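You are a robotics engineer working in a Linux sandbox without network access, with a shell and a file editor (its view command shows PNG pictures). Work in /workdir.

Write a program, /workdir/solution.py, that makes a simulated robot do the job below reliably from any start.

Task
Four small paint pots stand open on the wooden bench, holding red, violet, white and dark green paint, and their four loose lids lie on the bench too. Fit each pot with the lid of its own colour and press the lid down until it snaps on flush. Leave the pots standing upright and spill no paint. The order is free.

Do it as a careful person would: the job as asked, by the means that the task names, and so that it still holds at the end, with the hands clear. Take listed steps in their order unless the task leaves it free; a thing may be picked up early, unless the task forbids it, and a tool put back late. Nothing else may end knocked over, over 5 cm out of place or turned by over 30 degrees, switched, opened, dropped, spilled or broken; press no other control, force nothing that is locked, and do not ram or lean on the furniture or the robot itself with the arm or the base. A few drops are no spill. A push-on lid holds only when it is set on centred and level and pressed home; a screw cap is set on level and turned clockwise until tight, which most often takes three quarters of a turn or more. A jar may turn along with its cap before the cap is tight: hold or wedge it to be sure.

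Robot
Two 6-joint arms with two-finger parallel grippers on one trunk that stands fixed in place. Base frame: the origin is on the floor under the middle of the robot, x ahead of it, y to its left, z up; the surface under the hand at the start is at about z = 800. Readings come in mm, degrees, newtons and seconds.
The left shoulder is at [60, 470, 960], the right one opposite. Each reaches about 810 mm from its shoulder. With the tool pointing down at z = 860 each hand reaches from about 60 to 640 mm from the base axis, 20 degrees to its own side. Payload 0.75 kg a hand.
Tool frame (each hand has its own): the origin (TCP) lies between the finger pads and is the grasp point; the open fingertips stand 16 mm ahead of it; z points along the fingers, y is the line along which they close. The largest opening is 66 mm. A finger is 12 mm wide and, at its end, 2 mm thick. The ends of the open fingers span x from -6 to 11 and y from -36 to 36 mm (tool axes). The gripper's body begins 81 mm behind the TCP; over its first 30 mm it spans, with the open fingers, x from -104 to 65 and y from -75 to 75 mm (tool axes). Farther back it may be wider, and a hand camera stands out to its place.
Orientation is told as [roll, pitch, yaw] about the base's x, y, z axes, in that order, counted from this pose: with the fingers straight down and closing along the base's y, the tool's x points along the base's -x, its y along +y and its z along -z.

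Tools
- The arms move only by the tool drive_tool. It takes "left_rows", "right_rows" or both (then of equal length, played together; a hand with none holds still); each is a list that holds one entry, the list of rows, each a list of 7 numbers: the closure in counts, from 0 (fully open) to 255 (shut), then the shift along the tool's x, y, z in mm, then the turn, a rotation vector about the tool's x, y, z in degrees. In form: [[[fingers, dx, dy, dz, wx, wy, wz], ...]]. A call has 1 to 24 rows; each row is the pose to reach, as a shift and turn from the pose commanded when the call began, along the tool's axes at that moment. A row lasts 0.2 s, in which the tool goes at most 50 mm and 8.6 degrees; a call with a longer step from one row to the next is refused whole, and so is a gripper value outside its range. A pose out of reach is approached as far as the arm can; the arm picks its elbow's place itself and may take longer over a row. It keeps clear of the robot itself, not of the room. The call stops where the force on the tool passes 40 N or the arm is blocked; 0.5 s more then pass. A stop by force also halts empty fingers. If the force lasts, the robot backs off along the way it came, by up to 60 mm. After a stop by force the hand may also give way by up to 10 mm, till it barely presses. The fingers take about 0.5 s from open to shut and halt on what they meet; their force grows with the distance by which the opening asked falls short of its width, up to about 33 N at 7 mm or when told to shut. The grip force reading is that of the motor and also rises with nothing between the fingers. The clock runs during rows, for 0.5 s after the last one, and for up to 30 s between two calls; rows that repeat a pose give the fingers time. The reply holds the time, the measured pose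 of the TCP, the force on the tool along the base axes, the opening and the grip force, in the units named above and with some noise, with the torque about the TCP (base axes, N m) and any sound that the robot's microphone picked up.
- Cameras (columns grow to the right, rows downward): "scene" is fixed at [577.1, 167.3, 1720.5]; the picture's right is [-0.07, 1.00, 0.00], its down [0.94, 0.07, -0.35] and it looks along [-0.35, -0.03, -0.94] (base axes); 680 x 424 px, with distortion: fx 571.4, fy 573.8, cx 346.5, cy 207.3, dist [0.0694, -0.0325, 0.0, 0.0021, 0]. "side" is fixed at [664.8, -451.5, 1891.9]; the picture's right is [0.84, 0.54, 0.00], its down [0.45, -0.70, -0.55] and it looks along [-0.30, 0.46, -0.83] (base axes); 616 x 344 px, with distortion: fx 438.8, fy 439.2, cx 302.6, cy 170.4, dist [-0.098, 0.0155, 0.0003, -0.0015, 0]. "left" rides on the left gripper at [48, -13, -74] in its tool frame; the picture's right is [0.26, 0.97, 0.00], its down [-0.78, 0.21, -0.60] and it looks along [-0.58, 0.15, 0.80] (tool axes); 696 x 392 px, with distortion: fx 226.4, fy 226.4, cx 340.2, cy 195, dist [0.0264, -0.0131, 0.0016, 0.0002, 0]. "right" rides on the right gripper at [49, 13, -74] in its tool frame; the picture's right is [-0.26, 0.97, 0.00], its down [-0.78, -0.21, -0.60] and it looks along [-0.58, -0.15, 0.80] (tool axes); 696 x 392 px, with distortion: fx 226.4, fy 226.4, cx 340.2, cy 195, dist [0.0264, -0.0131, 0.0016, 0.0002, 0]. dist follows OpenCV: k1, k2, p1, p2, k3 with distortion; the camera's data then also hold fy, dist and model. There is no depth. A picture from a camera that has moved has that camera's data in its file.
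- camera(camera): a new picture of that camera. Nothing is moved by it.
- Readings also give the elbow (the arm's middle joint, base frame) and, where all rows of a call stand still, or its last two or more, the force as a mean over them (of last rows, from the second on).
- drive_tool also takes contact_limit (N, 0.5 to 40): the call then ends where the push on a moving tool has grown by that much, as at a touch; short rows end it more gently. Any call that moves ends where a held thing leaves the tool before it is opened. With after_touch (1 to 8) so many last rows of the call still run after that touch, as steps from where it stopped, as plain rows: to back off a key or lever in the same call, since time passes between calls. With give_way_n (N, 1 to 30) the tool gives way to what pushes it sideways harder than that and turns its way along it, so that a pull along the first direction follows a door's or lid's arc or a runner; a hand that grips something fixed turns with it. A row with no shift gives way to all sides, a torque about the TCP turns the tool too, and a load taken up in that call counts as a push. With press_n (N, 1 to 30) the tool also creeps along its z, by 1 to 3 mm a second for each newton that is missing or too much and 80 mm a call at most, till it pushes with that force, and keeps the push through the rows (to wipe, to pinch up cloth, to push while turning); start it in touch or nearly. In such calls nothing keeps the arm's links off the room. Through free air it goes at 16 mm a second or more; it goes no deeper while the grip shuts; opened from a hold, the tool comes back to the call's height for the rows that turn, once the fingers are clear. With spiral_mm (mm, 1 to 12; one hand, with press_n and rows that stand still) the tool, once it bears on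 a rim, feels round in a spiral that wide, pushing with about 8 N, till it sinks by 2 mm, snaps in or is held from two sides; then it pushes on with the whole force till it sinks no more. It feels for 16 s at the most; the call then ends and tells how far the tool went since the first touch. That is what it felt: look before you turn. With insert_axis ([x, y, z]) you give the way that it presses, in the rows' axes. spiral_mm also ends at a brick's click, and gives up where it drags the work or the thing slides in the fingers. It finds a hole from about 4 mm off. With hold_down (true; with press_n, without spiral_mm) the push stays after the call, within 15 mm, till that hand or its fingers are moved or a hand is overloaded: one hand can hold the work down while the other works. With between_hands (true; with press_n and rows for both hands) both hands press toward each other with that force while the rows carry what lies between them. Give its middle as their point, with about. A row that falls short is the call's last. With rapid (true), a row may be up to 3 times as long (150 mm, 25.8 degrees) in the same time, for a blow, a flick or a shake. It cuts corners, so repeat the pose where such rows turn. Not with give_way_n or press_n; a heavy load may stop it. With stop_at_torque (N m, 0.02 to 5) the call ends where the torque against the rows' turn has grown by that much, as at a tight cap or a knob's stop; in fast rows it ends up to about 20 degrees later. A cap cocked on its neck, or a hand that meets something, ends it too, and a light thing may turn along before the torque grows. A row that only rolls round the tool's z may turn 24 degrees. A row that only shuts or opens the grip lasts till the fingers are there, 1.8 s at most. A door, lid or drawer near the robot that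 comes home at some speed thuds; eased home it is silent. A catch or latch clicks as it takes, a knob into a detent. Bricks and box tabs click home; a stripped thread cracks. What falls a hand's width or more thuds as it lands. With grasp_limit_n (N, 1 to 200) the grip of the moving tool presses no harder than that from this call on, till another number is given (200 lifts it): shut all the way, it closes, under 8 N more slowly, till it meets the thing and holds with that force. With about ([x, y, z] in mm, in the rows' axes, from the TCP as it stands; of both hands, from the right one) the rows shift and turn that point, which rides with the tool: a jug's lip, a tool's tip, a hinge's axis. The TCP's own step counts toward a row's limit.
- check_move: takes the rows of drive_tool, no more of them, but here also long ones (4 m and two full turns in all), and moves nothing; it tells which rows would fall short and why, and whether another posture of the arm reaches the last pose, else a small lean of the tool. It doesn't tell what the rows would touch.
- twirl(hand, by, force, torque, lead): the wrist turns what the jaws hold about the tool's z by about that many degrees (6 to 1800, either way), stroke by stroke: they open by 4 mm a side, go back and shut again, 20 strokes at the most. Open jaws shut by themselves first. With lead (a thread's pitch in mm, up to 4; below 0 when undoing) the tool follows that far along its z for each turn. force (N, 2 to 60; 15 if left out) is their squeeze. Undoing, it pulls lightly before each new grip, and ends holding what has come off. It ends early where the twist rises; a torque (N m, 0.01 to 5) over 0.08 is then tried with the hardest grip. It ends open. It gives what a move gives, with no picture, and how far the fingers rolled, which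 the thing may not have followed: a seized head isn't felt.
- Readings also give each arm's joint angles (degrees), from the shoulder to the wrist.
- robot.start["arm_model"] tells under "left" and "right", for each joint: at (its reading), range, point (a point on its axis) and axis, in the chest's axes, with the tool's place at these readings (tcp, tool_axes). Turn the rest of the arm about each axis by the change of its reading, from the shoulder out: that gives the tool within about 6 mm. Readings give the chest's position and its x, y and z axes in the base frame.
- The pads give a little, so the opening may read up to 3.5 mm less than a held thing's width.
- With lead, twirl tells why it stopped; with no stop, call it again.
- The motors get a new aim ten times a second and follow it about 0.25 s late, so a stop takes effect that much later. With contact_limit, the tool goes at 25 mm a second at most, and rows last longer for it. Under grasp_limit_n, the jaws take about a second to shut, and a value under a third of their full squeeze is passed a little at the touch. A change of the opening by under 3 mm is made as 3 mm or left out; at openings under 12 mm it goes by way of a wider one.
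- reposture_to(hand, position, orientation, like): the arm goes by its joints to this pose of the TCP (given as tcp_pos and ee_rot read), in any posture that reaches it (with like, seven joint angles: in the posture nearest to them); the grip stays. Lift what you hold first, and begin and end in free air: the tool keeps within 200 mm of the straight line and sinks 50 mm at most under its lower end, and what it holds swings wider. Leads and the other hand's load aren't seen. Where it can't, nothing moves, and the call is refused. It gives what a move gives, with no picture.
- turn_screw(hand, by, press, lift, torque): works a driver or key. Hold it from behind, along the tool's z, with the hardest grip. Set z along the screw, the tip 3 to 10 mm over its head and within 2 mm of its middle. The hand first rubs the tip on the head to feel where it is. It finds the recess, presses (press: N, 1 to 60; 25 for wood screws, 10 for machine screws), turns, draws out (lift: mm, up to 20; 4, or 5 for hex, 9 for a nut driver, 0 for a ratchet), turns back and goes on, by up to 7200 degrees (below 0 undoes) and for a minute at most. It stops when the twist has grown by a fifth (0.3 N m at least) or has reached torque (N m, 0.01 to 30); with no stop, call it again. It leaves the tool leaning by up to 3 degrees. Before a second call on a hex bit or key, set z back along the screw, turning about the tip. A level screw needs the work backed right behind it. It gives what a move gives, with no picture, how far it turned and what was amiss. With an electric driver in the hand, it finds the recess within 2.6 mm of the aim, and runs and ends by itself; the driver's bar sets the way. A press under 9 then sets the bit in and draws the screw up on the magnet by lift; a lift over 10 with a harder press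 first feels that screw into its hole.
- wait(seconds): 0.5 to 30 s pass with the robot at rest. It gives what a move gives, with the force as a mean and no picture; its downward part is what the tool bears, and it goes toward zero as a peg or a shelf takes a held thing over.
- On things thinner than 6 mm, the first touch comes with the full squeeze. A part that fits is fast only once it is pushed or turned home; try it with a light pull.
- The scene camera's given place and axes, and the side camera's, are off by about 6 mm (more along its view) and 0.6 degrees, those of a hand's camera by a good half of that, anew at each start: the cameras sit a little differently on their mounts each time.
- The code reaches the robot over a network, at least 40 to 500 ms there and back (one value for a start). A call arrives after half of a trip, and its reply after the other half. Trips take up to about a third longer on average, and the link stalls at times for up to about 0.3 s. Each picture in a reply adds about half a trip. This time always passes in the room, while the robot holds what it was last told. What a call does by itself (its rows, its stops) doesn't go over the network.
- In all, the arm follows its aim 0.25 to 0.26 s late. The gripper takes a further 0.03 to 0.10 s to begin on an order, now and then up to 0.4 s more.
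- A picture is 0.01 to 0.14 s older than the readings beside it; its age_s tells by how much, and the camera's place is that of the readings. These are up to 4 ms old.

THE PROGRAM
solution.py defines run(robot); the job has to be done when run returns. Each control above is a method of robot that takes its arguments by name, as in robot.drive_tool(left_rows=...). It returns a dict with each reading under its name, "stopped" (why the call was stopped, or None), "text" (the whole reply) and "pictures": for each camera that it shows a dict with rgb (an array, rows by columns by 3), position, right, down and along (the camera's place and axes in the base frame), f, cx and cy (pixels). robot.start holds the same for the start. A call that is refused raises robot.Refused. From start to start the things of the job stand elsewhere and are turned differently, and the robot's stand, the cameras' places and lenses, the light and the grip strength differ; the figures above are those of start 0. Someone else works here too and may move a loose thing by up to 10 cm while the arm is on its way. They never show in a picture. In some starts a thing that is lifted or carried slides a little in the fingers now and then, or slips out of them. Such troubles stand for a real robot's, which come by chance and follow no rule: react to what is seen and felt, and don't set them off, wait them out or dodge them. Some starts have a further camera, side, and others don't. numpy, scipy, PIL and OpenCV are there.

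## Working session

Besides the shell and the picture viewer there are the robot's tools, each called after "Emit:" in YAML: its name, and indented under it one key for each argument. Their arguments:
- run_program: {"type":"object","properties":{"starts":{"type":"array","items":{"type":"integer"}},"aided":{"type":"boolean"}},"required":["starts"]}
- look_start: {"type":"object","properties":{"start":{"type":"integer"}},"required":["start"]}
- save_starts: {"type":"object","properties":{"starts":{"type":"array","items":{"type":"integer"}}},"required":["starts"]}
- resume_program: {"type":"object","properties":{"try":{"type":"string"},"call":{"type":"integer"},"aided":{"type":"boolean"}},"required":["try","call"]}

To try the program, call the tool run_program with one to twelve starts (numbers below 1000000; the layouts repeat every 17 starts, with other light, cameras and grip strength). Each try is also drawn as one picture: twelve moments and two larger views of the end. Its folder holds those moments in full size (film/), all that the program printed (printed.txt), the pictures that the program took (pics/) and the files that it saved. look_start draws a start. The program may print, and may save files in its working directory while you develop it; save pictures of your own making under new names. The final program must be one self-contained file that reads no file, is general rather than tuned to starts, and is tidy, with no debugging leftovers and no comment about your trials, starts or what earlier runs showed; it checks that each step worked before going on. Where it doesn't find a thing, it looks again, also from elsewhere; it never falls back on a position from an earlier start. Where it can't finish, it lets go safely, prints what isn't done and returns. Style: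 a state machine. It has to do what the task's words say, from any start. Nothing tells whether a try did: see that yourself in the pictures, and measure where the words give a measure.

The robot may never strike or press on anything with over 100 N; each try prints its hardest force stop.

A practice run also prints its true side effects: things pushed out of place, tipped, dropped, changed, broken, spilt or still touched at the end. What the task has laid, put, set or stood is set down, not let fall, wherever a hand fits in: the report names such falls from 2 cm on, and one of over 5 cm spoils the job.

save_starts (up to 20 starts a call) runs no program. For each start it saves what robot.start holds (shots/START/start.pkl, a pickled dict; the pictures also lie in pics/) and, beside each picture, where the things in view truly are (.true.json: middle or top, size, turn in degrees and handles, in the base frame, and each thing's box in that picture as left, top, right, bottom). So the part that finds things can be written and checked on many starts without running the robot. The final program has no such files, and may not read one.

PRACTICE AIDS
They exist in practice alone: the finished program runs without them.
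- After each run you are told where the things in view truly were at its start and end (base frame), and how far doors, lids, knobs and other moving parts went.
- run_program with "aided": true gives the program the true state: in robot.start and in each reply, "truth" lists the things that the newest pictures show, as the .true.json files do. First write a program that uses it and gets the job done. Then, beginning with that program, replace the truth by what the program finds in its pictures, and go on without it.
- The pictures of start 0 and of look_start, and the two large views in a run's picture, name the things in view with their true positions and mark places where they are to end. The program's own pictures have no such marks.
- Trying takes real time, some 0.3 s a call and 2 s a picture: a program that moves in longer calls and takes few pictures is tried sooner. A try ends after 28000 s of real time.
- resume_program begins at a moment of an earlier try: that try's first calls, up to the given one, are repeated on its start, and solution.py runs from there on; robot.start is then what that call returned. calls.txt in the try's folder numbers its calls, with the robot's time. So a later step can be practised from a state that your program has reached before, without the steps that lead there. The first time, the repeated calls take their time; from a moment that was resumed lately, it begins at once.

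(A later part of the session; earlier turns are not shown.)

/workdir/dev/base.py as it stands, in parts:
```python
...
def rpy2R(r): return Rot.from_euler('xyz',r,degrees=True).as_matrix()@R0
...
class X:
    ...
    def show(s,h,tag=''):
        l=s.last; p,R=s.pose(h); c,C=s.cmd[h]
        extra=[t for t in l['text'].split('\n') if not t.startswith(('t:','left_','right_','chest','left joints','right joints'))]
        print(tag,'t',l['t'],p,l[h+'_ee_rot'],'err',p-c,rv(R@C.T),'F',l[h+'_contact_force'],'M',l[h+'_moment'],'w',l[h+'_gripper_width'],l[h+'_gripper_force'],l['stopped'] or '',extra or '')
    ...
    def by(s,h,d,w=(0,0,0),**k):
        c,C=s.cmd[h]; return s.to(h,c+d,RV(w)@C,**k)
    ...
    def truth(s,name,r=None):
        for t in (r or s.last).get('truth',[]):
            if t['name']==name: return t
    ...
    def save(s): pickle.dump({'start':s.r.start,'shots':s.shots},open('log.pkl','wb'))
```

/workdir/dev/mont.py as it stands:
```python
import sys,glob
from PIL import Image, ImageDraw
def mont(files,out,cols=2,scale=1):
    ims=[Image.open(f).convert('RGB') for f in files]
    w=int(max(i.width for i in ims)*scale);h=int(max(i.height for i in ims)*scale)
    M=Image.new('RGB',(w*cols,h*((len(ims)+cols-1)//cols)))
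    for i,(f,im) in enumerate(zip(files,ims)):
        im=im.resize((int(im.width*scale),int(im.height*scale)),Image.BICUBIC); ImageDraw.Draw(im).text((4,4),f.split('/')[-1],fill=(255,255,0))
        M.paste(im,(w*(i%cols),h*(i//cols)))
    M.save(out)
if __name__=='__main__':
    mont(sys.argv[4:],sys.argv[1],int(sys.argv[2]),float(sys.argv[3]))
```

```bash
cd /workdir; D=$(ls -d runs/* | tail -1); cat $D/printed.txt | grep -v "paint pot (.467.0, 197.0, 830.0., 81.0, 0"; python3 dev/mont.py /tmp/m.png 2 1 $(ls $D/pics/*left.png | tail -n 2)
```

```text
shift t 31.4 [468.1 196.9 896.5] [0.0, -0.7, -5.9] err [ 1.1 -0.1  6.5] [-0.5 -0.1  0.1] F [1.0, -0.8, 6.5] M [0.3, 0.29, -0.04] w 52.6 33.2  
       violet pot lid ([467.0, 197.0, 884.0], -100.0, 1, [880.0, 888.0])
down t 32.7 [469.3 196.1 885.3] [0.0, -0.7, -5.9] err [ 2.3 -0.9  7.3] [-0.5 -0.1  0.1] F [2.3, -0.3, 5.0] M [0.32, 0.33, -0.03] w 52.6 33.5  
       violet pot lid ([468.0, 197.0, 873.0], -99.0, 1, [869.0, 877.0])
down t 34.0 [469.  196.  883.1] [0.0, -0.7, -5.9] err [ 2.  -1.   7.1] [-0.5 -0.1  0.1] F [2.1, 0.0, 6.1] M [0.3, 0.31, -0.01] w 52.6 33.1  
       violet pot lid ([467.0, 197.0, 871.0], -99.0, 1, [867.0, 875.0])
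down t 35.3 [468.9 196.2 881.4] [0.0, -0.7, -6.0] err [ 1.9 -0.8  7.4] [-0.5 -0.1 -0. ] F [3.0, -0.4, 5.4] M [0.35, 0.33, -0.03] w 52.6 32.4  
       violet pot lid ([467.0, 197.0, 869.0], -100.0, 1, [865.0, 873.0])
down t 36.6 [468.4 196.4 878.9] [-0.1, -0.8, -6.0] err [ 1.4 -0.6  6.9] [-0.6 -0.2 -0. ] F [1.2, -0.1, 5.9] M [0.3, 0.32, -0.02] w 52.6 32.9  
       violet pot lid ([467.0, 197.0, 867.0], -100.0, 1, [862.0, 871.0])
down t 37.9 [468.4 196.2 876.8] [-0.1, -0.8, -6.0] err [ 1.4 -0.8  6.8] [-0.6 -0.2 -0. ] F [1.9, -1.0, 6.0] M [0.33, 0.28, -0.02] w 52.6 33.1  
       violet pot lid ([467.0, 197.0, 865.0], -100.0, 1, [860.0, 869.0])
down t 39.3 [468.5 196.1 874.5] [-0.1, -0.7, -6.0] err [ 1.5 -0.9  6.5] [-0.6 -0.1 -0. ] F [1.4, -1.2, 5.9] M [0.29, 0.33, -0.08] w 52.6 33.0  
       violet pot lid ([467.0, 197.0, 862.0], -100.0, 1, [858.0, 866.0])
down t 40.6 [468.5 196.  873.6] [-0.1, -0.7, -6.0] err [ 1.5 -1.   7.6] [-0.6 -0.1 -0. ] F [-1.9, 1.3, 8.1] M [0.31, 0.43, -0.01] w 52.6 33.1  
       violet pot lid ([467.0, 196.0, 861.0], -100.0, 1, [857.0, 865.0])
down t 41.9 [468.8 195.9 873.5] [-0.1, -0.8, -6.0] err [ 1.8 -1.1  9.5] [-0.6 -0.2 -0. ] F [-0.9, 1.3, 10.5] M [0.27, 0.54, 0.07] w 52.6 33.4  
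       violet pot lid ([467.0, 196.0, 861.0], -100.0, 1, [857.0, 865.0])
down t 43.2 [469.3 195.7 873.4] [-0.2, -1.0, -6.0] err [ 2.3 -1.3 11.4] [-0.7 -0.4 -0. ] F [1.0, -1.1, 13.2] M [0.4, 0.54, 0.06] w 52.6 33.2  
       violet pot lid ([468.0, 196.0, 861.0], -100.0, 1, [857.0, 865.0])
       violet paint pot ([467.0, 196.0, 830.0], 81.0, 0, [800.0, 860.0])
down t 44.6 [470.2 195.2 873.1] [-0.3, -1.2, -6.0] err [ 3.2 -1.8 13.1] [-0.9 -0.6 -0. ] F [2.3, -1.8, 15.0] M [0.42, 0.48, 0.06] w 52.6 32.3  
       violet pot lid ([468.0, 196.0, 861.0], -100.0, 1, [857.0, 865.0])
       violet paint pot ([468.0, 196.0, 830.0], 81.0, 0, [800.0, 860.0])
down t 45.9 [470.8 194.7 872.8] [-0.4, -1.4, -6.0] err [ 3.8 -2.3 14.8] [-1.  -0.8 -0. ] F [2.4, -2.3, 16.6] M [0.41, 0.49, 0.02] w 52.6 32.9  
       violet pot lid ([469.0, 195.0, 861.0], -100.0, 1, [856.0, 865.0])
       violet paint pot ([469.0, 196.0, 830.0], 81.0, 0, [800.0, 860.0])
down t 47.2 [471.  194.6 872.7] [-0.5, -1.5, -6.0] err [ 4.  -2.4 16.7] [-1.1 -0.9 -0. ] F [3.5, -2.4, 18.1] M [0.35, 0.48, 0.04] w 52.6 33.0  
       violet pot lid ([469.0, 195.0, 861.0], -100.0, 1, [856.0, 865.0])
       violet paint pot ([469.0, 195.0, 830.0], 81.0, 0, [800.0, 860.0])
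down t 48.5 [471.  194.2 871.6] [-0.6, -1.7, -5.9] err [ 4.  -2.8 17.6] [-1.2 -1.1  0.1] F [4.2, -3.3, 19.1] M [0.44, 0.49, 0.04] w 52.6 32.2  ['heard: snap']
       violet pot lid ([469.0, 195.0, 860.0], -99.0, 1, [856.0, 864.0])
       violet paint pot ([469.0, 195.0, 830.0], 81.0, 0, [800.0, 860.0])
down t 49.9 [471.  194.1 871.6] [-0.6, -1.7, -5.9] err [ 4.  -2.9 19.6] [-1.2 -1.1  0.1] F [-2.5, 2.0, 20.3] M [0.51, 0.5, 0.07] w 52.6 32.9  
       violet pot lid ([470.0, 195.0, 860.0], -99.0, 1, [856.0, 864.0])
       violet paint pot ([470.0, 195.0, 830.0], 81.0, 0, [800.0, 860.0])
down t 51.2 [472.  193.7 871.5] [-0.7, -2.0, -5.9] err [ 5.  -3.3 21.5] [-1.3 -1.4  0.1] F [4.2, -3.2, 23.5] M [0.49, 0.55, 0.1] w 52.6 33.1  
       violet pot lid ([470.0, 194.0, 860.0], -99.0, 1, [856.0, 864.0])
       violet paint pot ([470.0, 194.0, 830.0], 81.0, 0, [800.0, 860.0])
ease t 52.9 [471.9 193.7 871.6] [-0.7, -1.9, -5.9] err [ 4.9 -3.3 13.6] [-1.3 -1.3  0.1] F [-1.4, 1.5, 10.2] M [-0.01, -0.36, 0.04] w 52.6 33.0  
       violet pot lid ([470.0, 194.0, 860.0], -99.0, 1, [856.0, 864.0])
       violet paint pot ([470.0, 194.0, 830.0], 81.0, 0, [800.0, 860.0])
open t 54.6 [469.2 195.6 864.3] [-0.2, -1.0, -6.0] err [ 2.2 -1.4  6.3] [-0.7 -0.4 -0. ] F [0.3, -0.9, 4.3] M [-0.04, 0.06, 0.02] w 65.5 0.1  
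       violet pot lid ([470.0, 194.0, 860.0], -99.0, 0, [856.0, 863.0])
       violet paint pot ([470.0, 194.0, 830.0], 81.0, 0, [800.0, 860.0])
up t 56.1 [464.6 198.7 880.1] [1.1, 1.4, -5.9] err [ -2.4   1.7 -17.9] [0.8 1.8 0.1] F [1.6, 0.1, -8.5] M [-0.3, -0.33, 0.05] w 65.5 0.0  
       violet pot lid ([470.0, 194.0, 860.0], -99.0, 0, [856.0, 863.0])
       violet paint pot ([470.0, 194.0, 830.0], 81.0, 0, [800.0, 860.0])
```

```bash
cd /workdir; cat > dev/e5.py <<'E'
def run(robot):
    x=X(robot); h='left'; L='violet pot lid'; P='violet paint pot'
    def rel():
        l,p=x.truth(L),x.truth(P)
        return np.array(l['centre'])-p['centre'],(l['yaw']-p['yaw']+45)%90-45,l['tilt'],p['centre'],p['yaw'],p['tilt']
    try:
        x.grip[h]=255
        x.cmd[h]=(np.array([467,197,890.]),rpy2R([0.5,-0.5,-6]))
        x.by(h,[0,0,-3],hold=1)
        for dx,dy,da in [(0,0,6),(0,0,12),(0,0,25),(0,0,42),(2,0,0),(3,0,0),(5,0,0),(0,2,0),(0,3,0),(0,5,0),(-3,0,0)]:
            for i in range(4):
                d,a=rel()[:2]
                x.by(h,[dx-d[0],dy-d[1],max(-6,38-d[2]) if i else -3],[0,0,da-a],hold=1)
            print('---',dx,dy,da,rel())
            for i in range(14):
                x.by(h,[0,0,-3],hold=1); print('   ',rel(),x.last[h+'_tcp_pos'],x.last[h+'_contact_force'],'snap' in x.last['text'])
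                if x.last[h+'_contact_force'][2]>11.5 or x.last['stopped']: break
            if 'snap' in x.last['text']: break
            x.by(h,[0,0,45],hold=1); print(' up',rel())
    finally: x.save()
E
cat dev/base.py dev/e5.py > solution.py
```

```text
(no output)
```

Emit:
resume_program:
  try: "005_start0"
  call: 26
  aided: true

```text
start 0: the program ran to its end; ended at 192 s after 141 calls; force stops 0; side effects: pot/cap is still touched; picture: runs/007_start0/film.png
truly, at the start (base frame, mm): red paint pot middle [411.0, 381.0, 830.0], turned -138.0 degrees; violet paint pot middle [467.0, 197.0, 830.0], turned 81.0 degrees; white paint pot middle [472.0, 10.0, 830.0], turned 154.0 degrees; dark green paint pot middle [460.0, -117.0, 830.0], turned -94.0 degrees; white pot lid middle [370.0, -90.0, 804.0], turned -90.0 degrees; dark green pot lid middle [370.0, 30.0, 804.0], turned -90.0 degrees; red pot lid middle [370.0, 150.0, 804.0], turned -90.0 degrees; violet pot lid middle [370.0, 270.0, 804.0], turned -90.0 degrees; agate burnisher middle [518.0, -210.0, 806.0], turned 90.0 degrees; fine brush middle [436.0, 242.0, 803.0], turned -105.0 degrees; varnish brush middle [547.0, -223.0, 806.0], turned 90.0 degrees; bole brush middle [575.0, -220.0, 805.0], turned 90.0 degrees; finished olive panel middle [615.0, -15.0, 809.0], turned -92.0 degrees; flat gesso brush middle [625.0, -220.0, 808.0], turned 90.0 degrees; gilded panel middle [615.0, 125.0, 809.0], turned -89.0 degrees; gesso lid middle [725.0, -140.0, 858.0], turned -90.0 degrees
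truly, at the end (base frame, mm): red paint pot middle [411.0, 381.0, 830.0], turned -138.0 degrees; violet paint pot middle [467.0, 199.0, 830.0], turned 82.0 degrees; white paint pot middle [472.0, 10.0, 830.0], turned 154.0 degrees; dark green paint pot middle [460.0, -117.0, 830.0], turned -94.0 degrees; violet pot lid middle [460.0, 200.0, 882.0], turned -98.0 degrees; fine brush middle [436.0, 242.0, 803.0], turned -105.0 degrees; red pot lid middle [370.0, 150.0, 804.0], turned -90.0 degrees; gessoed panel middle [615.0, 265.0, 809.0], turned -91.0 degrees; gilded panel middle [615.0, 125.0, 809.0], turned -89.0 degrees; dark green pot lid middle [370.0, 30.0, 804.0], turned -90.0 degrees; white pot lid middle [370.0, -90.0, 804.0], turned -90.0 degrees; bare lime panel middle [615.0, 405.0, 809.0], turned -88.0 degrees; finished olive panel middle [615.0, -15.0, 809.0], turned -92.0 degrees; agate burnisher middle [518.0, -210.0, 806.0], turned 90.0 degrees; varnish brush middle [547.0, -223.0, 806.0], turned 90.0 degrees; light box power button middle [775.0, 65.0, 822.0], slid to -0.0 (shut 0.0, open 2.0)
truly, parts that move: light box power button slides from 0 (shut) to 2 (open) mm: -0 at the start, -0 to -0 on the way, -0 at the end
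, 0.0, 1, [467.0, 199.0, 830.0], 82.0, 0) [471.3, 201.1, 877.9] [3.6, -1.2, 5.8] False
    (array([ 3.,  2., 34.]), 0.0, 1, [467.0, 199.0, 830.0], 82.0, 0) [471.6, 200.8, 875.9] [-0.1, -0.6, 6.1] False
    (array([ 3.,  2., 34.]), 0.0, 1, [467.0, 199.0, 830.0], 82.0, 0) [471.9, 200.7, 875.6] [8.1, -5.2, 14.5] False
 up (array([-2.,  5., 48.]), 0.0, 3, [467.0, 199.0, 830.0], 82.0, 0)
--- 0 5 0 (array([ 1.,  5., 43.]), 0.0, 2, [467.0, 199.0, 830.0], 82.0, 0)
    (array([ 2.,  4., 43.]), 0.0, 1, [467.0, 199.0, 830.0], 82.0, 0) [470.9, 202.8, 885.0] [8.0, -6.6, 3.0] False
    (array([ 2.,  4., 41.]), 0.0, 1, [467.0, 199.0, 830.0], 82.0, 0) [470.9, 202.6, 883.5] [7.2, -5.9, 2.9] False
    (array([ 2.,  4., 40.]), 0.0, 1, [467.0, 199.0, 830.0], 82.0, 0) [471.0, 202.8, 882.0] [5.1, -5.0, 3.8] False
    (array([ 3.,  4., 39.]), 0.0, 1, [467.0, 199.0, 830.0], 82.0, 0) [471.4, 202.9, 880.9] [4.6, -3.9, 4.3] False
    (array([ 3.,  5., 37.]), 0.0, 1, [467.0, 199.0, 830.0], 82.0, 0) [471.7, 203.4, 878.8] [3.8, -2.8, 4.3] False
    (array([ 3.,  5., 36.]), 0.0, 1, [467.0, 199.0, 830.0], 82.0, 0) [472.0, 203.5, 877.9] [2.8, -2.2, 6.0] False
    (array([ 3.,  5., 34.]), 0.0, 1, [467.0, 199.0, 830.0], 82.0, 0) [472.2, 203.7, 875.7] [1.5, -3.0, 6.2] False
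    (array([ 4.,  5., 33.]), 0.0, 1, [467.0, 199.0, 830.0], 82.0, 0) [472.6, 203.5, 875.3] [2.6, -2.1, 12.3] False
 up (array([-1.,  9., 51.]), 0.0, 3, [467.0, 199.0, 830.0], 82.0, 0)
--- -3 0 0 (array([-2., -1., 46.]), 0.0, 1, [467.0, 199.0, 830.0], 82.0, 0)
    (array([-2., -1., 45.]), 0.0, 1, [467.0, 199.0, 830.0], 82.0, 0) [466.5, 197.3, 886.9] [7.5, -5.1, 2.4] False
    (array([-2., -1., 43.]), 0.0, 1, [467.0, 199.0, 830.0], 82.0, 0) [466.6, 197.1, 885.3] [5.8, -2.9, 3.2] False
    (array([-2., -1., 42.]), 0.0, 1, [467.0, 199.0, 830.0], 82.0, 0) [466.5, 197.2, 883.5] [5.6, -3.2, 4.2] False
    (array([-2., -2., 41.]), 0.0, 1, [467.0, 199.0, 830.0], 82.0, 0) [466.7, 196.9, 882.4] [-5.0, 3.0, 2.1] False
    (array([-2., -2., 39.]), 0.0, 1, [467.0, 199.0, 830.0], 82.0, 0) [467.0, 196.5, 881.3] [0.8, 0.0, 5.9] False
    (array([-1., -2., 36.]), 0.0, 1, [467.0, 199.0, 830.0], 82.0, 0) [467.7, 196.1, 878.1] [0.9, -0.6, 5.8] False
    (array([-1., -3., 34.]), 0.0, 1, [467.0, 199.0, 830.0], 82.0, 0) [468.0, 195.9, 876.1] [2.3, -0.8, 7.8] False
    (array([-1., -3., 34.]), 0.0, 1, [467.0, 199.0, 830.0], 82.0, 0) [468.2, 195.9, 875.9] [7.1, -5.0, 14.5] False
 up (array([-7.,  1., 52.]), 0.0, 3, [467.0, 199.0, 830.0], 82.0, 0)
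```

```bash
cd /workdir; D=$(ls -d runs/* | tail -1); cat $D/printed.txt | sed 's/array//;s/\.0,/,/g'
```

```text
--- 0 0 6 (([-1.,  0., 35.]), 6, 1, [467, 197, 830.0], 81, 0)
    (([-1.,  0., 34.]), 6, 1, [467, 197, 830.0], 81, 0) [468, 196.6, 876.0] [-6.8, 5.7, 4.7] False
    (([ 0.,  0., 33.]), 7, 3, [467, 197, 830.0], 80, 0) [469, 196.2, 875.1] [-4.6, 4.5, 8.5] False
    (([ 0.,  0., 32.]), 7, 4, [468, 196, 830.0], 80, 0) [469.5, 195.8, 874.7] [-5.5, 4.5, 10.1] False
    (([-1.,  0., 32.]), 6, 4, [469, 196, 830.0], 81, 0) [470.4, 195.1, 874.3] [-3.2, 2.9, 14.1] False
 up (([-3.,  2., 48.]), 5, 2, [468, 196, 830.0], 81, 0)
--- 0 0 12 (([ 0.,  0., 41.]), 12, 3, [468, 196, 830.0], 81, 0)
    (([ 0.,  0., 41.]), 12, 3, [468, 196, 830.0], 81, 0) [470.1, 195.4, 882.9] [6.4, -4.8, 3.9] False
    (([ 1., -1., 40.]), 12, 3, [468, 196, 830.0], 81, 0) [470.4, 194.9, 882.1] [5.2, -4, 4.5] False
    (([ 1.,  0., 38.]), 12, 3, [468, 196, 830.0], 81, 0) [470.3, 195.3, 880.1] [2.9, -3.1, 3.9] False
    (([ 0.,  0., 36.]), 12, 4, [468, 196, 830.0], 81, 0) [470.1, 195.4, 877.9] [2.6, -2.4, 5.0] False
    (([ 1., -1., 35.]), 12, 3, [468, 196, 830.0], 81, 0) [470.3, 195, 877.1] [-1.2, 0.7, 7.2] False
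    (([ 1., -1., 34.]), 12, 1, [468, 196, 830.0], 81, 0) [470.7, 195.1, 876.2] [1.4, 0.1, 10.4] False
    (([ 1., -1., 34.]), 12, 1, [468, 196, 830.0], 81, 0) [471.1, 194.9, 876.1] [-1.6, 1.8, 14.0] False
 up (([-3.,  2., 49.]), 12, 3, [468, 196, 830.0], 81, 0)
--- 0 0 25 (([ 1., -1., 45.]), 25, 1, [468, 196, 830.0], 81, 0)
    (([ 1., -1., 45.]), 25, 1, [468, 196, 830.0], 81, 0) [471.4, 195.2, 887.4] [4.6, -3.6, 4.3] False
    (([ 1.,  0., 43.]), 25, 1, [468, 196, 830.0], 81, 0) [471.1, 195.6, 885.3] [4.1, -3.4, 4.2] False
    (([ 2., -1., 41.]), 25, 1, [468, 196, 830.0], 81, 0) [471.3, 195.6, 883.9] [2.4, -2.1, 4.7] False
    (([ 2., -1., 40.]), 25, 1, [468, 196, 830.0], 81, 0) [471.5, 195.2, 882.3] [-0.9, 0.5, 4.3] False
    (([ 2., -1., 37.]), 25, 1, [468, 196, 830.0], 81, 0) [471.9, 195.2, 879.5] [1.2, -2.1, 5.6] False
    (([ 3., -1., 34.]), 25, 1, [468, 196, 830.0], 81, 0) [472.1, 195.1, 876.0] [1.2, -1.9, 7.4] False
    (([ 3., -1., 34.]), 25, 1, [468, 196, 830.0], 81, 0) [472.2, 195.1, 875.9] [1.9, -1.5, 12.5] False
 up (([-1.,  2., 52.]), 25, 3, [468, 196, 830.0], 81, 0)
--- 0 0 42 (([ 1.,  0., 45.]), 42, 2, [468, 196, 830.0], 81, 0)
    (([ 1., -1., 44.]), 42, 2, [468, 196, 830.0], 81, 0) [470.7, 195.6, 885.7] [8.9, -6.3, 2.9] False
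    (([ 0.,  0., 41.]), 42, 2, [468, 196, 830.0], 81, 0) [469.8, 196.2, 882.7] [8.1, -5.3, 2.8] False
    (([ 1.,  0., 40.]), 42, 1, [468, 196, 830.0], 81, 0) [470.3, 196, 881.7] [6.7, -4.5, 3.6] False
    (([ 1., -1., 39.]), 42, 1, [468, 196, 830.0], 81, 0) [471, 195.4, 881.2] [4.7, -4.1, 3.9] False
    (([ 2., -1., 38.]), 42, 1, [468, 196, 830.0], 81, 0) [471.2, 195, 880.4] [3.1, -2, 5.3] False
    (([ 2., -1., 36.]), 42, 1, [468, 196, 830.0], 81, 0) [471.3, 195.4, 878.7] [3.4, -3.7, 5.6] False
    (([ 2., -1., 34.]), 42, 1, [468, 196, 830.0], 81, 0) [471.3, 195.3, 876.6] [2.2, -2.2, 6.6] False
    (([ 1., -1., 34.]), 42, 1, [469, 196, 830.0], 81, 0) [471.8, 195.2, 876.2] [-1.7, 1.3, 8.9] False
    (([ 1., -1., 34.]), 42, 1, [469, 196, 830.0], 81, 0) [472, 195, 876.1] [2.4, -2.2, 14.6] False
 up (([-2.,  2., 48.]), 42, 3, [468, 196, 830.0], 81, 0)
--- 2 0 0 (([ 2.,  0., 43.]), 0, 1, [468, 196, 830.0], 81, 0)
    (([ 1.,  1., 41.]), 0, 0, [468, 196, 830.0], 81, 0) [471, 196.2, 883.0] [4.1, -2, 2.0] False
    (([ 2.,  0., 40.]), 0, 0, [468, 196, 830.0], 81, 0) [471.3, 195.9, 882.0] [7.2, -4.6, 3.7] False
    (([ 2.,  0., 39.]), 0, 0, [468, 196, 830.0], 81, 0) [472, 195.4, 880.8] [6.8, -3.9, 5.1] False
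    (([ 2.,  0., 36.]), 0, 0, [468, 196, 830.0], 81, 0) [471.5, 195.7, 878.6] [4.5, -4.5, 3.8] False
    (([ 3.,  0., 36.]), 0, 1, [468, 196, 830.0], 81, 0) [472.2, 195.2, 878.2] [0, -0.9, 5.8] False
    (([ 3.,  0., 34.]), 0, 1, [468, 196, 830.0], 81, 0) [472.6, 195.3, 876.1] [1.9, -2.5, 7.8] False
    (([ 3., -1., 34.]), 0, 1, [469, 196, 830.0], 81, 0) [473.2, 194.6, 875.8] [2.4, -2.5, 8.9] False
    (([ 3., -1., 32.]), 0, 6, [469, 196, 830.0], 81, 0) [473.9, 194.5, 873.8] [2.6, -2.2, 10.7] False
    (([ 4., -1., 32.]), 0, 6, [469, 196, 830.0], 81, 0) [474.3, 194.3, 873.6] [-2.1, 1.3, 12.0] False
 up (([-2.,  1., 46.]), -1, 7, [469, 197, 830.0], 82, 0)
--- 3 0 0 (([ 2.,  1., 39.]), 0, 5, [469, 197, 830.0], 82, 0)
    (([ 3.,  1., 38.]), 0, 5, [469, 197, 830.0], 82, 0) [473.4, 196.7, 880.0] [9.2, -6.3, 2.2] False
    (([ 3.,  0., 37.]), 0, 5, [469, 197, 830.0], 82, 0) [473.7, 196.7, 878.7] [7, -4.5, 3.7] False
    (([ 4.,  0., 36.]), 0, 4, [469, 197, 830.0], 82, 0) [474.1, 196.5, 878.5] [4.2, -3.4, 3.7] False
    (([ 4.,  0., 35.]), 0, 4, [469, 197, 830.0], 82, 0) [475, 196.5, 877.4] [2.7, -4, 5.3] False
    (([ 5.,  0., 34.]), 0, 4, [469, 197, 830.0], 82, 0) [474.9, 196.2, 875.7] [2.5, -3.1, 5.9] False
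    (([ 5.,  0., 32.]), 0, 4, [469, 197, 830.0], 82, 0) [475.5, 196, 874.5] [2.6, -1.5, 8.6] False
    (([ 5.,  0., 32.]), 0, 7, [469, 197, 830.0], 82, 0) [475.8, 195.9, 873.6] [4.5, -3.1, 12.8] False
 up (([ 1.,  2., 48.]), 1, 9, [468, 198, 830.0], 81, 0)
--- 5 0 0 (([ 6., -1., 45.]), 0, 7, [468, 198, 830.0], 81, 0)
    (([ 6., -1., 44.]), 0, 7, [468, 198, 830.0], 81, 0) [475.9, 196.5, 886.1] [3.6, -2, 3.2] False
    (([ 7., -1., 43.]), 0, 7, [468, 198, 830.0], 81, 0) [476.4, 196.2, 885.2] [3.5, -2.8, 4.5] False
    (([ 7., -1., 42.]), 0, 7, [468, 198, 830.0], 81, 0) [476.7, 196.3, 883.6] [2.4, -2.2, 5.6] False
    (([ 7., -1., 39.]), 0, 7, [468, 198, 830.0], 81, 0) [476.4, 196.8, 881.6] [1.7, -2.5, 6.0] False
    (([ 7., -1., 37.]), 0, 6, [468, 198, 830.0], 81, 0) [476.6, 196.5, 879.0] [1.1, -2.2, 6.0] False
    (([ 7., -1., 35.]), 0, 6, [468, 198, 830.0], 81, 0) [476.6, 196.7, 876.8] [2.3, -1.2, 6.0] False
    (([ 7.,  0., 32.]), 0, 6, [468, 198, 830.0], 81, 0) [476.4, 196.9, 873.7] [3, -2, 8.2] False
    (([ 7., -1., 32.]), 0, 7, [468, 198, 830.0], 81, 0) [476.7, 196.8, 873.6] [-4.2, 2.1, 9.0] False
    (([ 7., -1., 32.]), 0, 7, [469, 198, 830.0], 81, 0) [478, 196.4, 873.5] [2.1, -1.4, 15.1] False
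 up (([ 4.,  1., 48.]), 0, 10, [468, 199, 830.0], 81, 0)
--- 0 2 0 (([ 0.,  2., 39.]), 0, 10, [468, 199, 830.0], 81, 0)
    (([ 0.,  2., 39.]), 0, 9, [468, 199, 830.0], 81, 0) [470.6, 199.9, 880.6] [15.7, -8.7, -0.2] False
    (([-1.,  2., 38.]), 0, 9, [469, 199, 830.0], 81, 0) [470.5, 200.1, 879.6] [16.2, -10, 2.9] False
    (([ 0.,  1., 37.]), 0, 7, [469, 199, 830.0], 81, 1) [470.8, 199.8, 878.6] [14.7, -8.5, 3.5] False
    (([ 0.,  2., 35.]), 0, 5, [470, 198, 831.0], 81, 2) [471.7, 199.2, 878.1] [12.8, -7.9, 3.8] False
    (([ 0.,  1., 33.]), 0, 2, [470, 199, 831.0], 81, 2) [471.6, 199.6, 876.5] [12.8, -6.8, 4.8] False
    (([ 0.,  2., 33.]), 0, 2, [470, 198, 831.0], 81, 2) [471.6, 199.3, 876.3] [12.4, -7.8, 9.7] False
    (([ 0.,  1., 33.]), 1, 2, [470, 198, 831.0], 80, 3) [471.9, 198.3, 876.1] [10.6, -6.6, 11.2] False
    (([ 0.,  1., 33.]), 1, 1, [470, 197, 831.0], 80, 3) [472.3, 197.7, 876.2] [7.5, -3.9, 12.5] False
 up (([-2.,  3., 53.]), -1, 3, [467, 199, 830.0], 82, 0)
--- 0 3 0 (([ 1.,  4., 44.]), 0, 2, [467, 199, 830.0], 82, 0)
    (([ 1.,  3., 43.]), 0, 2, [467, 199, 830.0], 82, 0) [470.2, 201.7, 885.6] [10.4, -6.8, 2.1] False
    (([ 2.,  3., 43.]), 0, 2, [467, 199, 830.0], 82, 0) [470.5, 201.3, 884.9] [7.3, -4.7, 3.8] False
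    (([ 1.,  3., 41.]), 0, 2, [467, 199, 830.0], 82, 0) [470, 201.8, 882.9] [7.2, -5, 1.9] False
    (([ 2.,  3., 40.]), 0, 1, [467, 199, 830.0], 82, 0) [470.3, 201.7, 881.4] [6.3, -4.4, 3.1] False
    (([ 1.,  3., 37.]), 0, 1, [467, 199, 830.0], 82, 0) [469.8, 201.7, 879.0] [6, -3.7, 4.8] False
    (([ 2.,  3., 37.]), 0, 1, [467, 199, 830.0], 82, 0) [470.3, 201.4, 878.8] [1.1, -1.5, 3.8] False
    (([ 3.,  2., 36.]), 0, 1, [467, 199, 830.0], 82, 0) [471.3, 201.1, 877.9] [3.6, -1.2, 5.8] False
    (([ 3.,  2., 34.]), 0, 1, [467, 199, 830.0], 82, 0) [471.6, 200.8, 875.9] [-0.1, -0.6, 6.1] False
    (([ 3.,  2., 34.]), 0, 1, [467, 199, 830.0], 82, 0) [471.9, 200.7, 875.6] [8.1, -5.2, 14.5] False
 up (([-2.,  5., 48.]), 0, 3, [467, 199, 830.0], 82, 0)
--- 0 5 0 (([ 1.,  5., 43.]), 0, 2, [467, 199, 830.0], 82, 0)
    (([ 2.,  4., 43.]), 0, 1, [467, 199, 830.0], 82, 0) [470.9, 202.8, 885.0] [8, -6.6, 3.0] False
    (([ 2.,  4., 41.]), 0, 1, [467, 199, 830.0], 82, 0) [470.9, 202.6, 883.5] [7.2, -5.9, 2.9] False
    (([ 2.,  4., 40.]), 0, 1, [467, 199, 830.0], 82, 0) [471, 202.8, 882.0] [5.1, -5, 3.8] False
    (([ 3.,  4., 39.]), 0, 1, [467, 199, 830.0], 82, 0) [471.4, 202.9, 880.9] [4.6, -3.9, 4.3] False
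    (([ 3.,  5., 37.]), 0, 1, [467, 199, 830.0], 82, 0) [471.7, 203.4, 878.8] [3.8, -2.8, 4.3] False
    (([ 3.,  5., 36.]), 0, 1, [467, 199, 830.0], 82, 0) [472, 203.5, 877.9] [2.8, -2.2, 6.0] False
    (([ 3.,  5., 34.]), 0, 1, [467, 199, 830.0], 82, 0) [472.2, 203.7, 875.7] [1.5, -3, 6.2] False
    (([ 4.,  5., 33.]), 0, 1, [467, 199, 830.0], 82, 0) [472.6, 203.5, 875.3] [2.6, -2.1, 12.3] False
 up (([-1.,  9., 51.]), 0, 3, [467, 199, 830.0], 82, 0)
--- -3 0 0 (([-2., -1., 46.]), 0, 1, [467, 199, 830.0], 82, 0)
    (([-2., -1., 45.]), 0, 1, [467, 199, 830.0], 82, 0) [466.5, 197.3, 886.9] [7.5, -5.1, 2.4] False
    (([-2., -1., 43.]), 0, 1, [467, 199, 830.0], 82, 0) [466.6, 197.1, 885.3] [5.8, -2.9, 3.2] False
    (([-2., -1., 42.]), 0, 1, [467, 199, 830.0], 82, 0) [466.5, 197.2, 883.5] [5.6, -3.2, 4.2] False
    (([-2., -2., 41.]), 0, 1, [467, 199, 830.0], 82, 0) [466.7, 196.9, 882.4] [-5, 3, 2.1] False
    (([-2., -2., 39.]), 0, 1, [467, 199, 830.0], 82, 0) [467, 196.5, 881.3] [0.8, 0, 5.9] False
    (([-1., -2., 36.]), 0, 1, [467, 199, 830.0], 82, 0) [467.7, 196.1, 878.1] [0.9, -0.6, 5.8] False
    (([-1., -3., 34.]), 0, 1, [467, 199, 830.0], 82, 0) [468, 195.9, 876.1] [2.3, -0.8, 7.8] False
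    (([-1., -3., 34.]), 0, 1, [467, 199, 830.0], 82, 0) [468.2, 195.9, 875.9] [7.1, -5, 14.5] False
 up (([-7.,  1., 52.]), 0, 3, [467, 199, 830.0], 82, 0)
```

```bash
cd /workdir; cat > dev/e6.py <<'E'
def run(robot):
    x=X(robot); h='left'; L='violet pot lid'; P='violet paint pot'
    def rel():
        l,p=x.truth(L),x.truth(P)
        return np.array(l['centre'])-p['centre'],(l['yaw']-p['yaw']+45)%90-45,l['tilt'],p['centre'],p['yaw'],p['tilt']
    try:
        x.grip[h]=255
        x.cmd[h]=(np.array([467,197,890.]),rpy2R([0.5,-0.5,-6]))
        x.by(h,[0,0,-3],hold=1)
        for dx,dy,da in [(2,0,0),(0,2,0),(-3,0,0),(2,2,0),(-2,-2,3)]:
            for i in range(5):
                d,a=rel()[:2]
                x.by(h,[dx-d[0],dy-d[1],max(-6,37-d[2]) if i else -3],[0,0,da-a],hold=1)
            print('---',dx,dy,da,rel())
            x.by(h,[0,0,0],hold=3,press_n=6,spiral_mm=4); x.show(h); print(rel())
            if 'snap' in x.last['text']: break
            x.by(h,[0,0,35],hold=1); print(' up',rel())
    finally: x.save()
E
cat dev/base.py dev/e6.py > solution.py
```

```text
(no output)
```

Emit:
resume_program:
  try: "005_start0"
  call: 26
  aided: true

```text
start 0: the program ran to its end; ended at 146 s after 36 calls; force stops 0; side effects: pot/cap is still touched; picture: runs/008_start0/film.png
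truly, at the start (base frame, mm): red paint pot middle [411.0, 381.0, 830.0], turned -138.0 degrees; violet paint pot middle [467.0, 197.0, 830.0], turned 81.0 degrees; white paint pot middle [472.0, 10.0, 830.0], turned 154.0 degrees; dark green paint pot middle [460.0, -117.0, 830.0], turned -94.0 degrees; white pot lid middle [370.0, -90.0, 804.0], turned -90.0 degrees; dark green pot lid middle [370.0, 30.0, 804.0], turned -90.0 degrees; red pot lid middle [370.0, 150.0, 804.0], turned -90.0 degrees; violet pot lid middle [370.0, 270.0, 804.0], turned -90.0 degrees; agate burnisher middle [518.0, -210.0, 806.0], turned 90.0 degrees; fine brush middle [436.0, 242.0, 803.0], turned -105.0 degrees; varnish brush middle [547.0, -223.0, 806.0], turned 90.0 degrees; bole brush middle [575.0, -220.0, 805.0], turned 90.0 degrees; finished olive panel middle [615.0, -15.0, 809.0], turned -92.0 degrees; flat gesso brush middle [625.0, -220.0, 808.0], turned 90.0 degrees; gilded panel middle [615.0, 125.0, 809.0], turned -89.0 degrees; gesso lid middle [725.0, -140.0, 858.0], turned -90.0 degrees
truly, at the end (base frame, mm): red paint pot middle [411.0, 381.0, 830.0], turned -138.0 degrees; violet paint pot middle [463.0, 202.0, 830.0], turned 82.0 degrees; white paint pot middle [472.0, 10.0, 830.0], turned 154.0 degrees; dark green paint pot middle [460.0, -117.0, 830.0], turned -94.0 degrees; violet pot lid middle [448.0, 206.0, 871.0], turned -97.0 degrees; fine brush middle [436.0, 242.0, 803.0], turned -105.0 degrees; red pot lid middle [370.0, 150.0, 804.0], turned -90.0 degrees; gessoed panel middle [615.0, 265.0, 809.0], turned -91.0 degrees; gilded panel middle [615.0, 125.0, 809.0], turned -89.0 degrees; dark green pot lid middle [370.0, 30.0, 804.0], turned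 -90.0 degrees; white pot lid middle [370.0, -90.0, 804.0], turned -90.0 degrees; bare lime panel middle [615.0, 405.0, 809.0], turned -88.0 degrees; finished olive panel middle [615.0, -15.0, 809.0], turned -92.0 degrees; agate burnisher middle [518.0, -210.0, 806.0], turned 90.0 degrees; varnish brush middle [547.0, -223.0, 806.0], turned 90.0 degrees; bole brush middle [575.0, -220.0, 805.0], turned 90.0 degrees
truly, parts that move: light box power button slides from 0 (shut) to 2 (open) mm: -0 at the start, -0 to -0 on the way, -0 at the end
--- 2 0 0 (array([ 4., -1., 37.]), 0.0, 1, [467.0, 197.0, 830.0], 81.0, 0)
 t 54.4 [470.8 194.9 871.7] [-0.9, -1.4, -5.4] err [0. 0. 0.] [0. 0. 0.] F [0.8, -7.3, 8.6] M [-0.11, -0.31, -0.03] w 52.6 33.2  ['the left tool went since the first touch: [-1.8, -0.5, -4.4]']
(array([ 4.,  0., 32.]), 1.0, 6, [465.0, 195.0, 830.0], 80.0, 0)
 up (array([ 2.,  2., 41.]), 2.0, 8, [464.0, 204.0, 830.0], 79.0, 0)
--- 0 2 0 (array([ 0.,  2., 37.]), 0.0, 8, [464.0, 204.0, 830.0], 79.0, 0)
 t 78.4 [478.2 207.9 869.8] [-0.4, -1.8, -6.8] err [0. 0. 0.] [0. 0. 0.] F [-8.2, 7.5, 10.6] M [-0.12, -0.17, 0.01] w 52.6 33.0  ['the left tool went since the first touch: [9.5, 5.1, -6.0]']
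(array([ 1.,  0., 31.]), -2.0, 0, [476.0, 209.0, 830.0], 81.0, 0)
 up (array([-2.,  1., 43.]), -1.0, 3, [474.0, 209.0, 830.0], 80.0, 0)
--- -3 0 0 (array([-4.,  1., 35.]), 0.0, 2, [474.0, 209.0, 830.0], 80.0, 0)
 t 101.4 [466.5 202.2 869.7] [-0.3, -1.8, -6.0] err [0. 0. 0.] [0. 0. 0.] F [15.2, -10.9, 11.4] M [0.33, 0.28, 0.04] w 52.6 33.0  ['the left tool went since the first touch: [-8.4, -5.7, -3.1]']
(array([-1.,  0., 31.]), 0.0, 0, [466.0, 203.0, 830.0], 80.0, 0)
 up (array([-2.,  2., 39.]), 1.0, 3, [459.0, 207.0, 830.0], 79.0, 0)
--- 2 2 0 (array([ 2.,  2., 36.]), 0.0, 2, [459.0, 207.0, 830.0], 79.0, 0)
 t 119.7 [460.  203.7 869.8] [-0.3, -1.7, -6.9] err [0. 0. 0.] [0. 0. 0.] F [1.0, -1.8, 2.2] M [0.21, 0.02, -0.02] w 52.6 32.7 stopped in row 4 (left hand): it sank and bears again, or is held from two sides; the commanded pose is now the measured one ['the left tool went since the first touch: [-3.4, -1.5, -5.1]', 'stopped in row 4 (left hand): it sank and bears again, or is held from two sides; the commanded pose is now the measured one']
(array([ 0.,  0., 31.]), -2.0, 1, [459.0, 204.0, 830.0], 81.0, 0)
 up (array([-1.,  0., 51.]), -1.0, 3, [456.0, 206.0, 830.0], 80.0, 0)
--- -2 -2 3 (array([-2., -2., 40.]), 3.0, 1, [456.0, 206.0, 830.0], 80.0, 0)
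 t 144.4 [454.6 202.  870.4] [-1.1, -3.4, -3.0] err [0. 0. 0.] [0. 0. 0.] F [-3.0, 0.6, 12.0] M [0.23, 0.33, 0.03] w 52.6 33.0  ['the left tool went since the first touch: [-3.0, 0.3, -6.2]']
(array([-10.,   2.,  32.]), 1.0, 10, [463.0, 201.0, 830.0], 82.0, 0)
 up (array([-15.,   4.,  41.]), 1.0, 7, [463.0, 202.0, 830.0], 82.0, 0)
```

```bash
cd /workdir; D=$(ls -d runs/* | tail -1); cat $D/printed.txt | sed 's/array//;s/\.0,/,/g'
```

```text
--- 2 0 0 (([ 4., -1., 37.]), 0, 1, [467, 197, 830.0], 81, 0)
 t 54.4 [470.8 194.9 871.7] [-0.9, -1.4, -5.4] err [0. 0. 0.] [0. 0. 0.] F [0.8, -7.3, 8.6] M [-0.11, -0.31, -0.03] w 52.6 33.2  ['the left tool went since the first touch: [-1.8, -0.5, -4.4]']
(([ 4.,  0., 32.]), 1, 6, [465, 195, 830.0], 80, 0)
 up (([ 2.,  2., 41.]), 2, 8, [464, 204, 830.0], 79, 0)
--- 0 2 0 (([ 0.,  2., 37.]), 0, 8, [464, 204, 830.0], 79, 0)
 t 78.4 [478.2 207.9 869.8] [-0.4, -1.8, -6.8] err [0. 0. 0.] [0. 0. 0.] F [-8.2, 7.5, 10.6] M [-0.12, -0.17, 0.01] w 52.6 33.0  ['the left tool went since the first touch: [9.5, 5.1, -6.0]']
(([ 1.,  0., 31.]), -2, 0, [476, 209, 830.0], 81, 0)
 up (([-2.,  1., 43.]), -1, 3, [474, 209, 830.0], 80, 0)
--- -3 0 0 (([-4.,  1., 35.]), 0, 2, [474, 209, 830.0], 80, 0)
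 t 101.4 [466.5 202.2 869.7] [-0.3, -1.8, -6.0] err [0. 0. 0.] [0. 0. 0.] F [15.2, -10.9, 11.4] M [0.33, 0.28, 0.04] w 52.6 33.0  ['the left tool went since the first touch: [-8.4, -5.7, -3.1]']
(([-1.,  0., 31.]), 0, 0, [466, 203, 830.0], 80, 0)
 up (([-2.,  2., 39.]), 1, 3, [459, 207, 830.0], 79, 0)
--- 2 2 0 (([ 2.,  2., 36.]), 0, 2, [459, 207, 830.0], 79, 0)
 t 119.7 [460.  203.7 869.8] [-0.3, -1.7, -6.9] err [0. 0. 0.] [0. 0. 0.] F [1, -1.8, 2.2] M [0.21, 0.02, -0.02] w 52.6 32.7 stopped in row 4 (left hand): it sank and bears again, or is held from two sides; the commanded pose is now the measured one ['the left tool went since the first touch: [-3.4, -1.5, -5.1]', 'stopped in row 4 (left hand): it sank and bears again, or is held from two sides; the commanded pose is now the measured one']
(([ 0.,  0., 31.]), -2, 1, [459, 204, 830.0], 81, 0)
 up (([-1.,  0., 51.]), -1, 3, [456, 206, 830.0], 80, 0)
--- -2 -2 3 (([-2., -2., 40.]), 3, 1, [456, 206, 830.0], 80, 0)
 t 144.4 [454.6 202.  870.4] [-1.1, -3.4, -3.0] err [0. 0. 0.] [0. 0. 0.] F [-3, 0.6, 12.0] M [0.23, 0.33, 0.03] w 52.6 33.0  ['the left tool went since the first touch: [-3, 0.3, -6.2]']
(([-10.,   2.,  32.]), 1, 10, [463, 201, 830.0], 82, 0)
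 up (([-15.,   4.,  41.]), 1, 7, [463, 202, 830.0], 82, 0)
```

Emit:
save_starts:
  starts: [20,26,30,32,35,37,43,47,49,21,22,23,24,25,27,28,29,31,33,34]

```text
shots/20: start.pkl, pics/000_scene.true.json, pics/000_right.true.json, pics/000_left.true.json, pics/000_side.true.json
shots/26: start.pkl, pics/000_scene.true.json, pics/000_right.true.json, pics/000_left.true.json, pics/000_side.true.json
shots/30: start.pkl, pics/000_scene.true.json, pics/000_right.true.json, pics/000_left.true.json, pics/000_side.true.json
shots/32: start.pkl, pics/000_scene.true.json, pics/000_right.true.json, pics/000_left.true.json, pics/000_side.true.json
start 35: the simulator could not run this start; take another
start 37: the simulator could not run this start; take another
shots/43: start.pkl, pics/000_scene.true.json, pics/000_right.true.json, pics/000_left.true.json, pics/000_side.true.json
shots/47: start.pkl, pics/000_scene.true.json, pics/000_right.true.json, pics/000_left.true.json, pics/000_side.true.json
shots/49: start.pkl, pics/000_scene.true.json, pics/000_right.true.json, pics/000_left.true.json, pics/000_side.true.json
shots/21: start.pkl, pics/000_scene.true.json, pics/000_right.true.json, pics/000_left.true.json, pics/000_side.true.json
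shots/22: start.pkl, pics/000_scene.true.json, pics/000_right.true.json, pics/000_left.true.json, pics/000_side.true.json
shots/23: start.pkl, pics/000_scene.true.json, pics/000_right.true.json, pics/000_left.true.json, pics/000_side.true.json
shots/24: start.pkl, pics/000_scene.true.json, pics/000_right.true.json, pics/000_left.true.json, pics/000_side.true.json
shots/25: start.pkl, pics/000_scene.true.json, pics/000_right.true.json, pics/000_left.true.json, pics/000_side.true.json
shots/27: start.pkl, pics/000_scene.true.json, pics/000_right.true.json, pics/000_left.true.json, pics/000_side.true.json
shots/28: start.pkl, pics/000_scene.true.json, pics/000_right.true.json, pics/000_left.true.json, pics/000_side.true.json
start 29: the simulator could not run this start; take another
shots/31: start.pkl, pics/000_scene.true.json, pics/000_right.true.json, pics/000_left.true.json, pics/000_side.true.json
shots/33: start.pkl, pics/000_scene.true.json, pics/000_right.true.json, pics/000_left.true.json, pics/000_side.true.json
shots/34: start.pkl, pics/000_scene.true.json, pics/000_right.true.json, pics/000_left.true.json, pics/000_side.true.json
```

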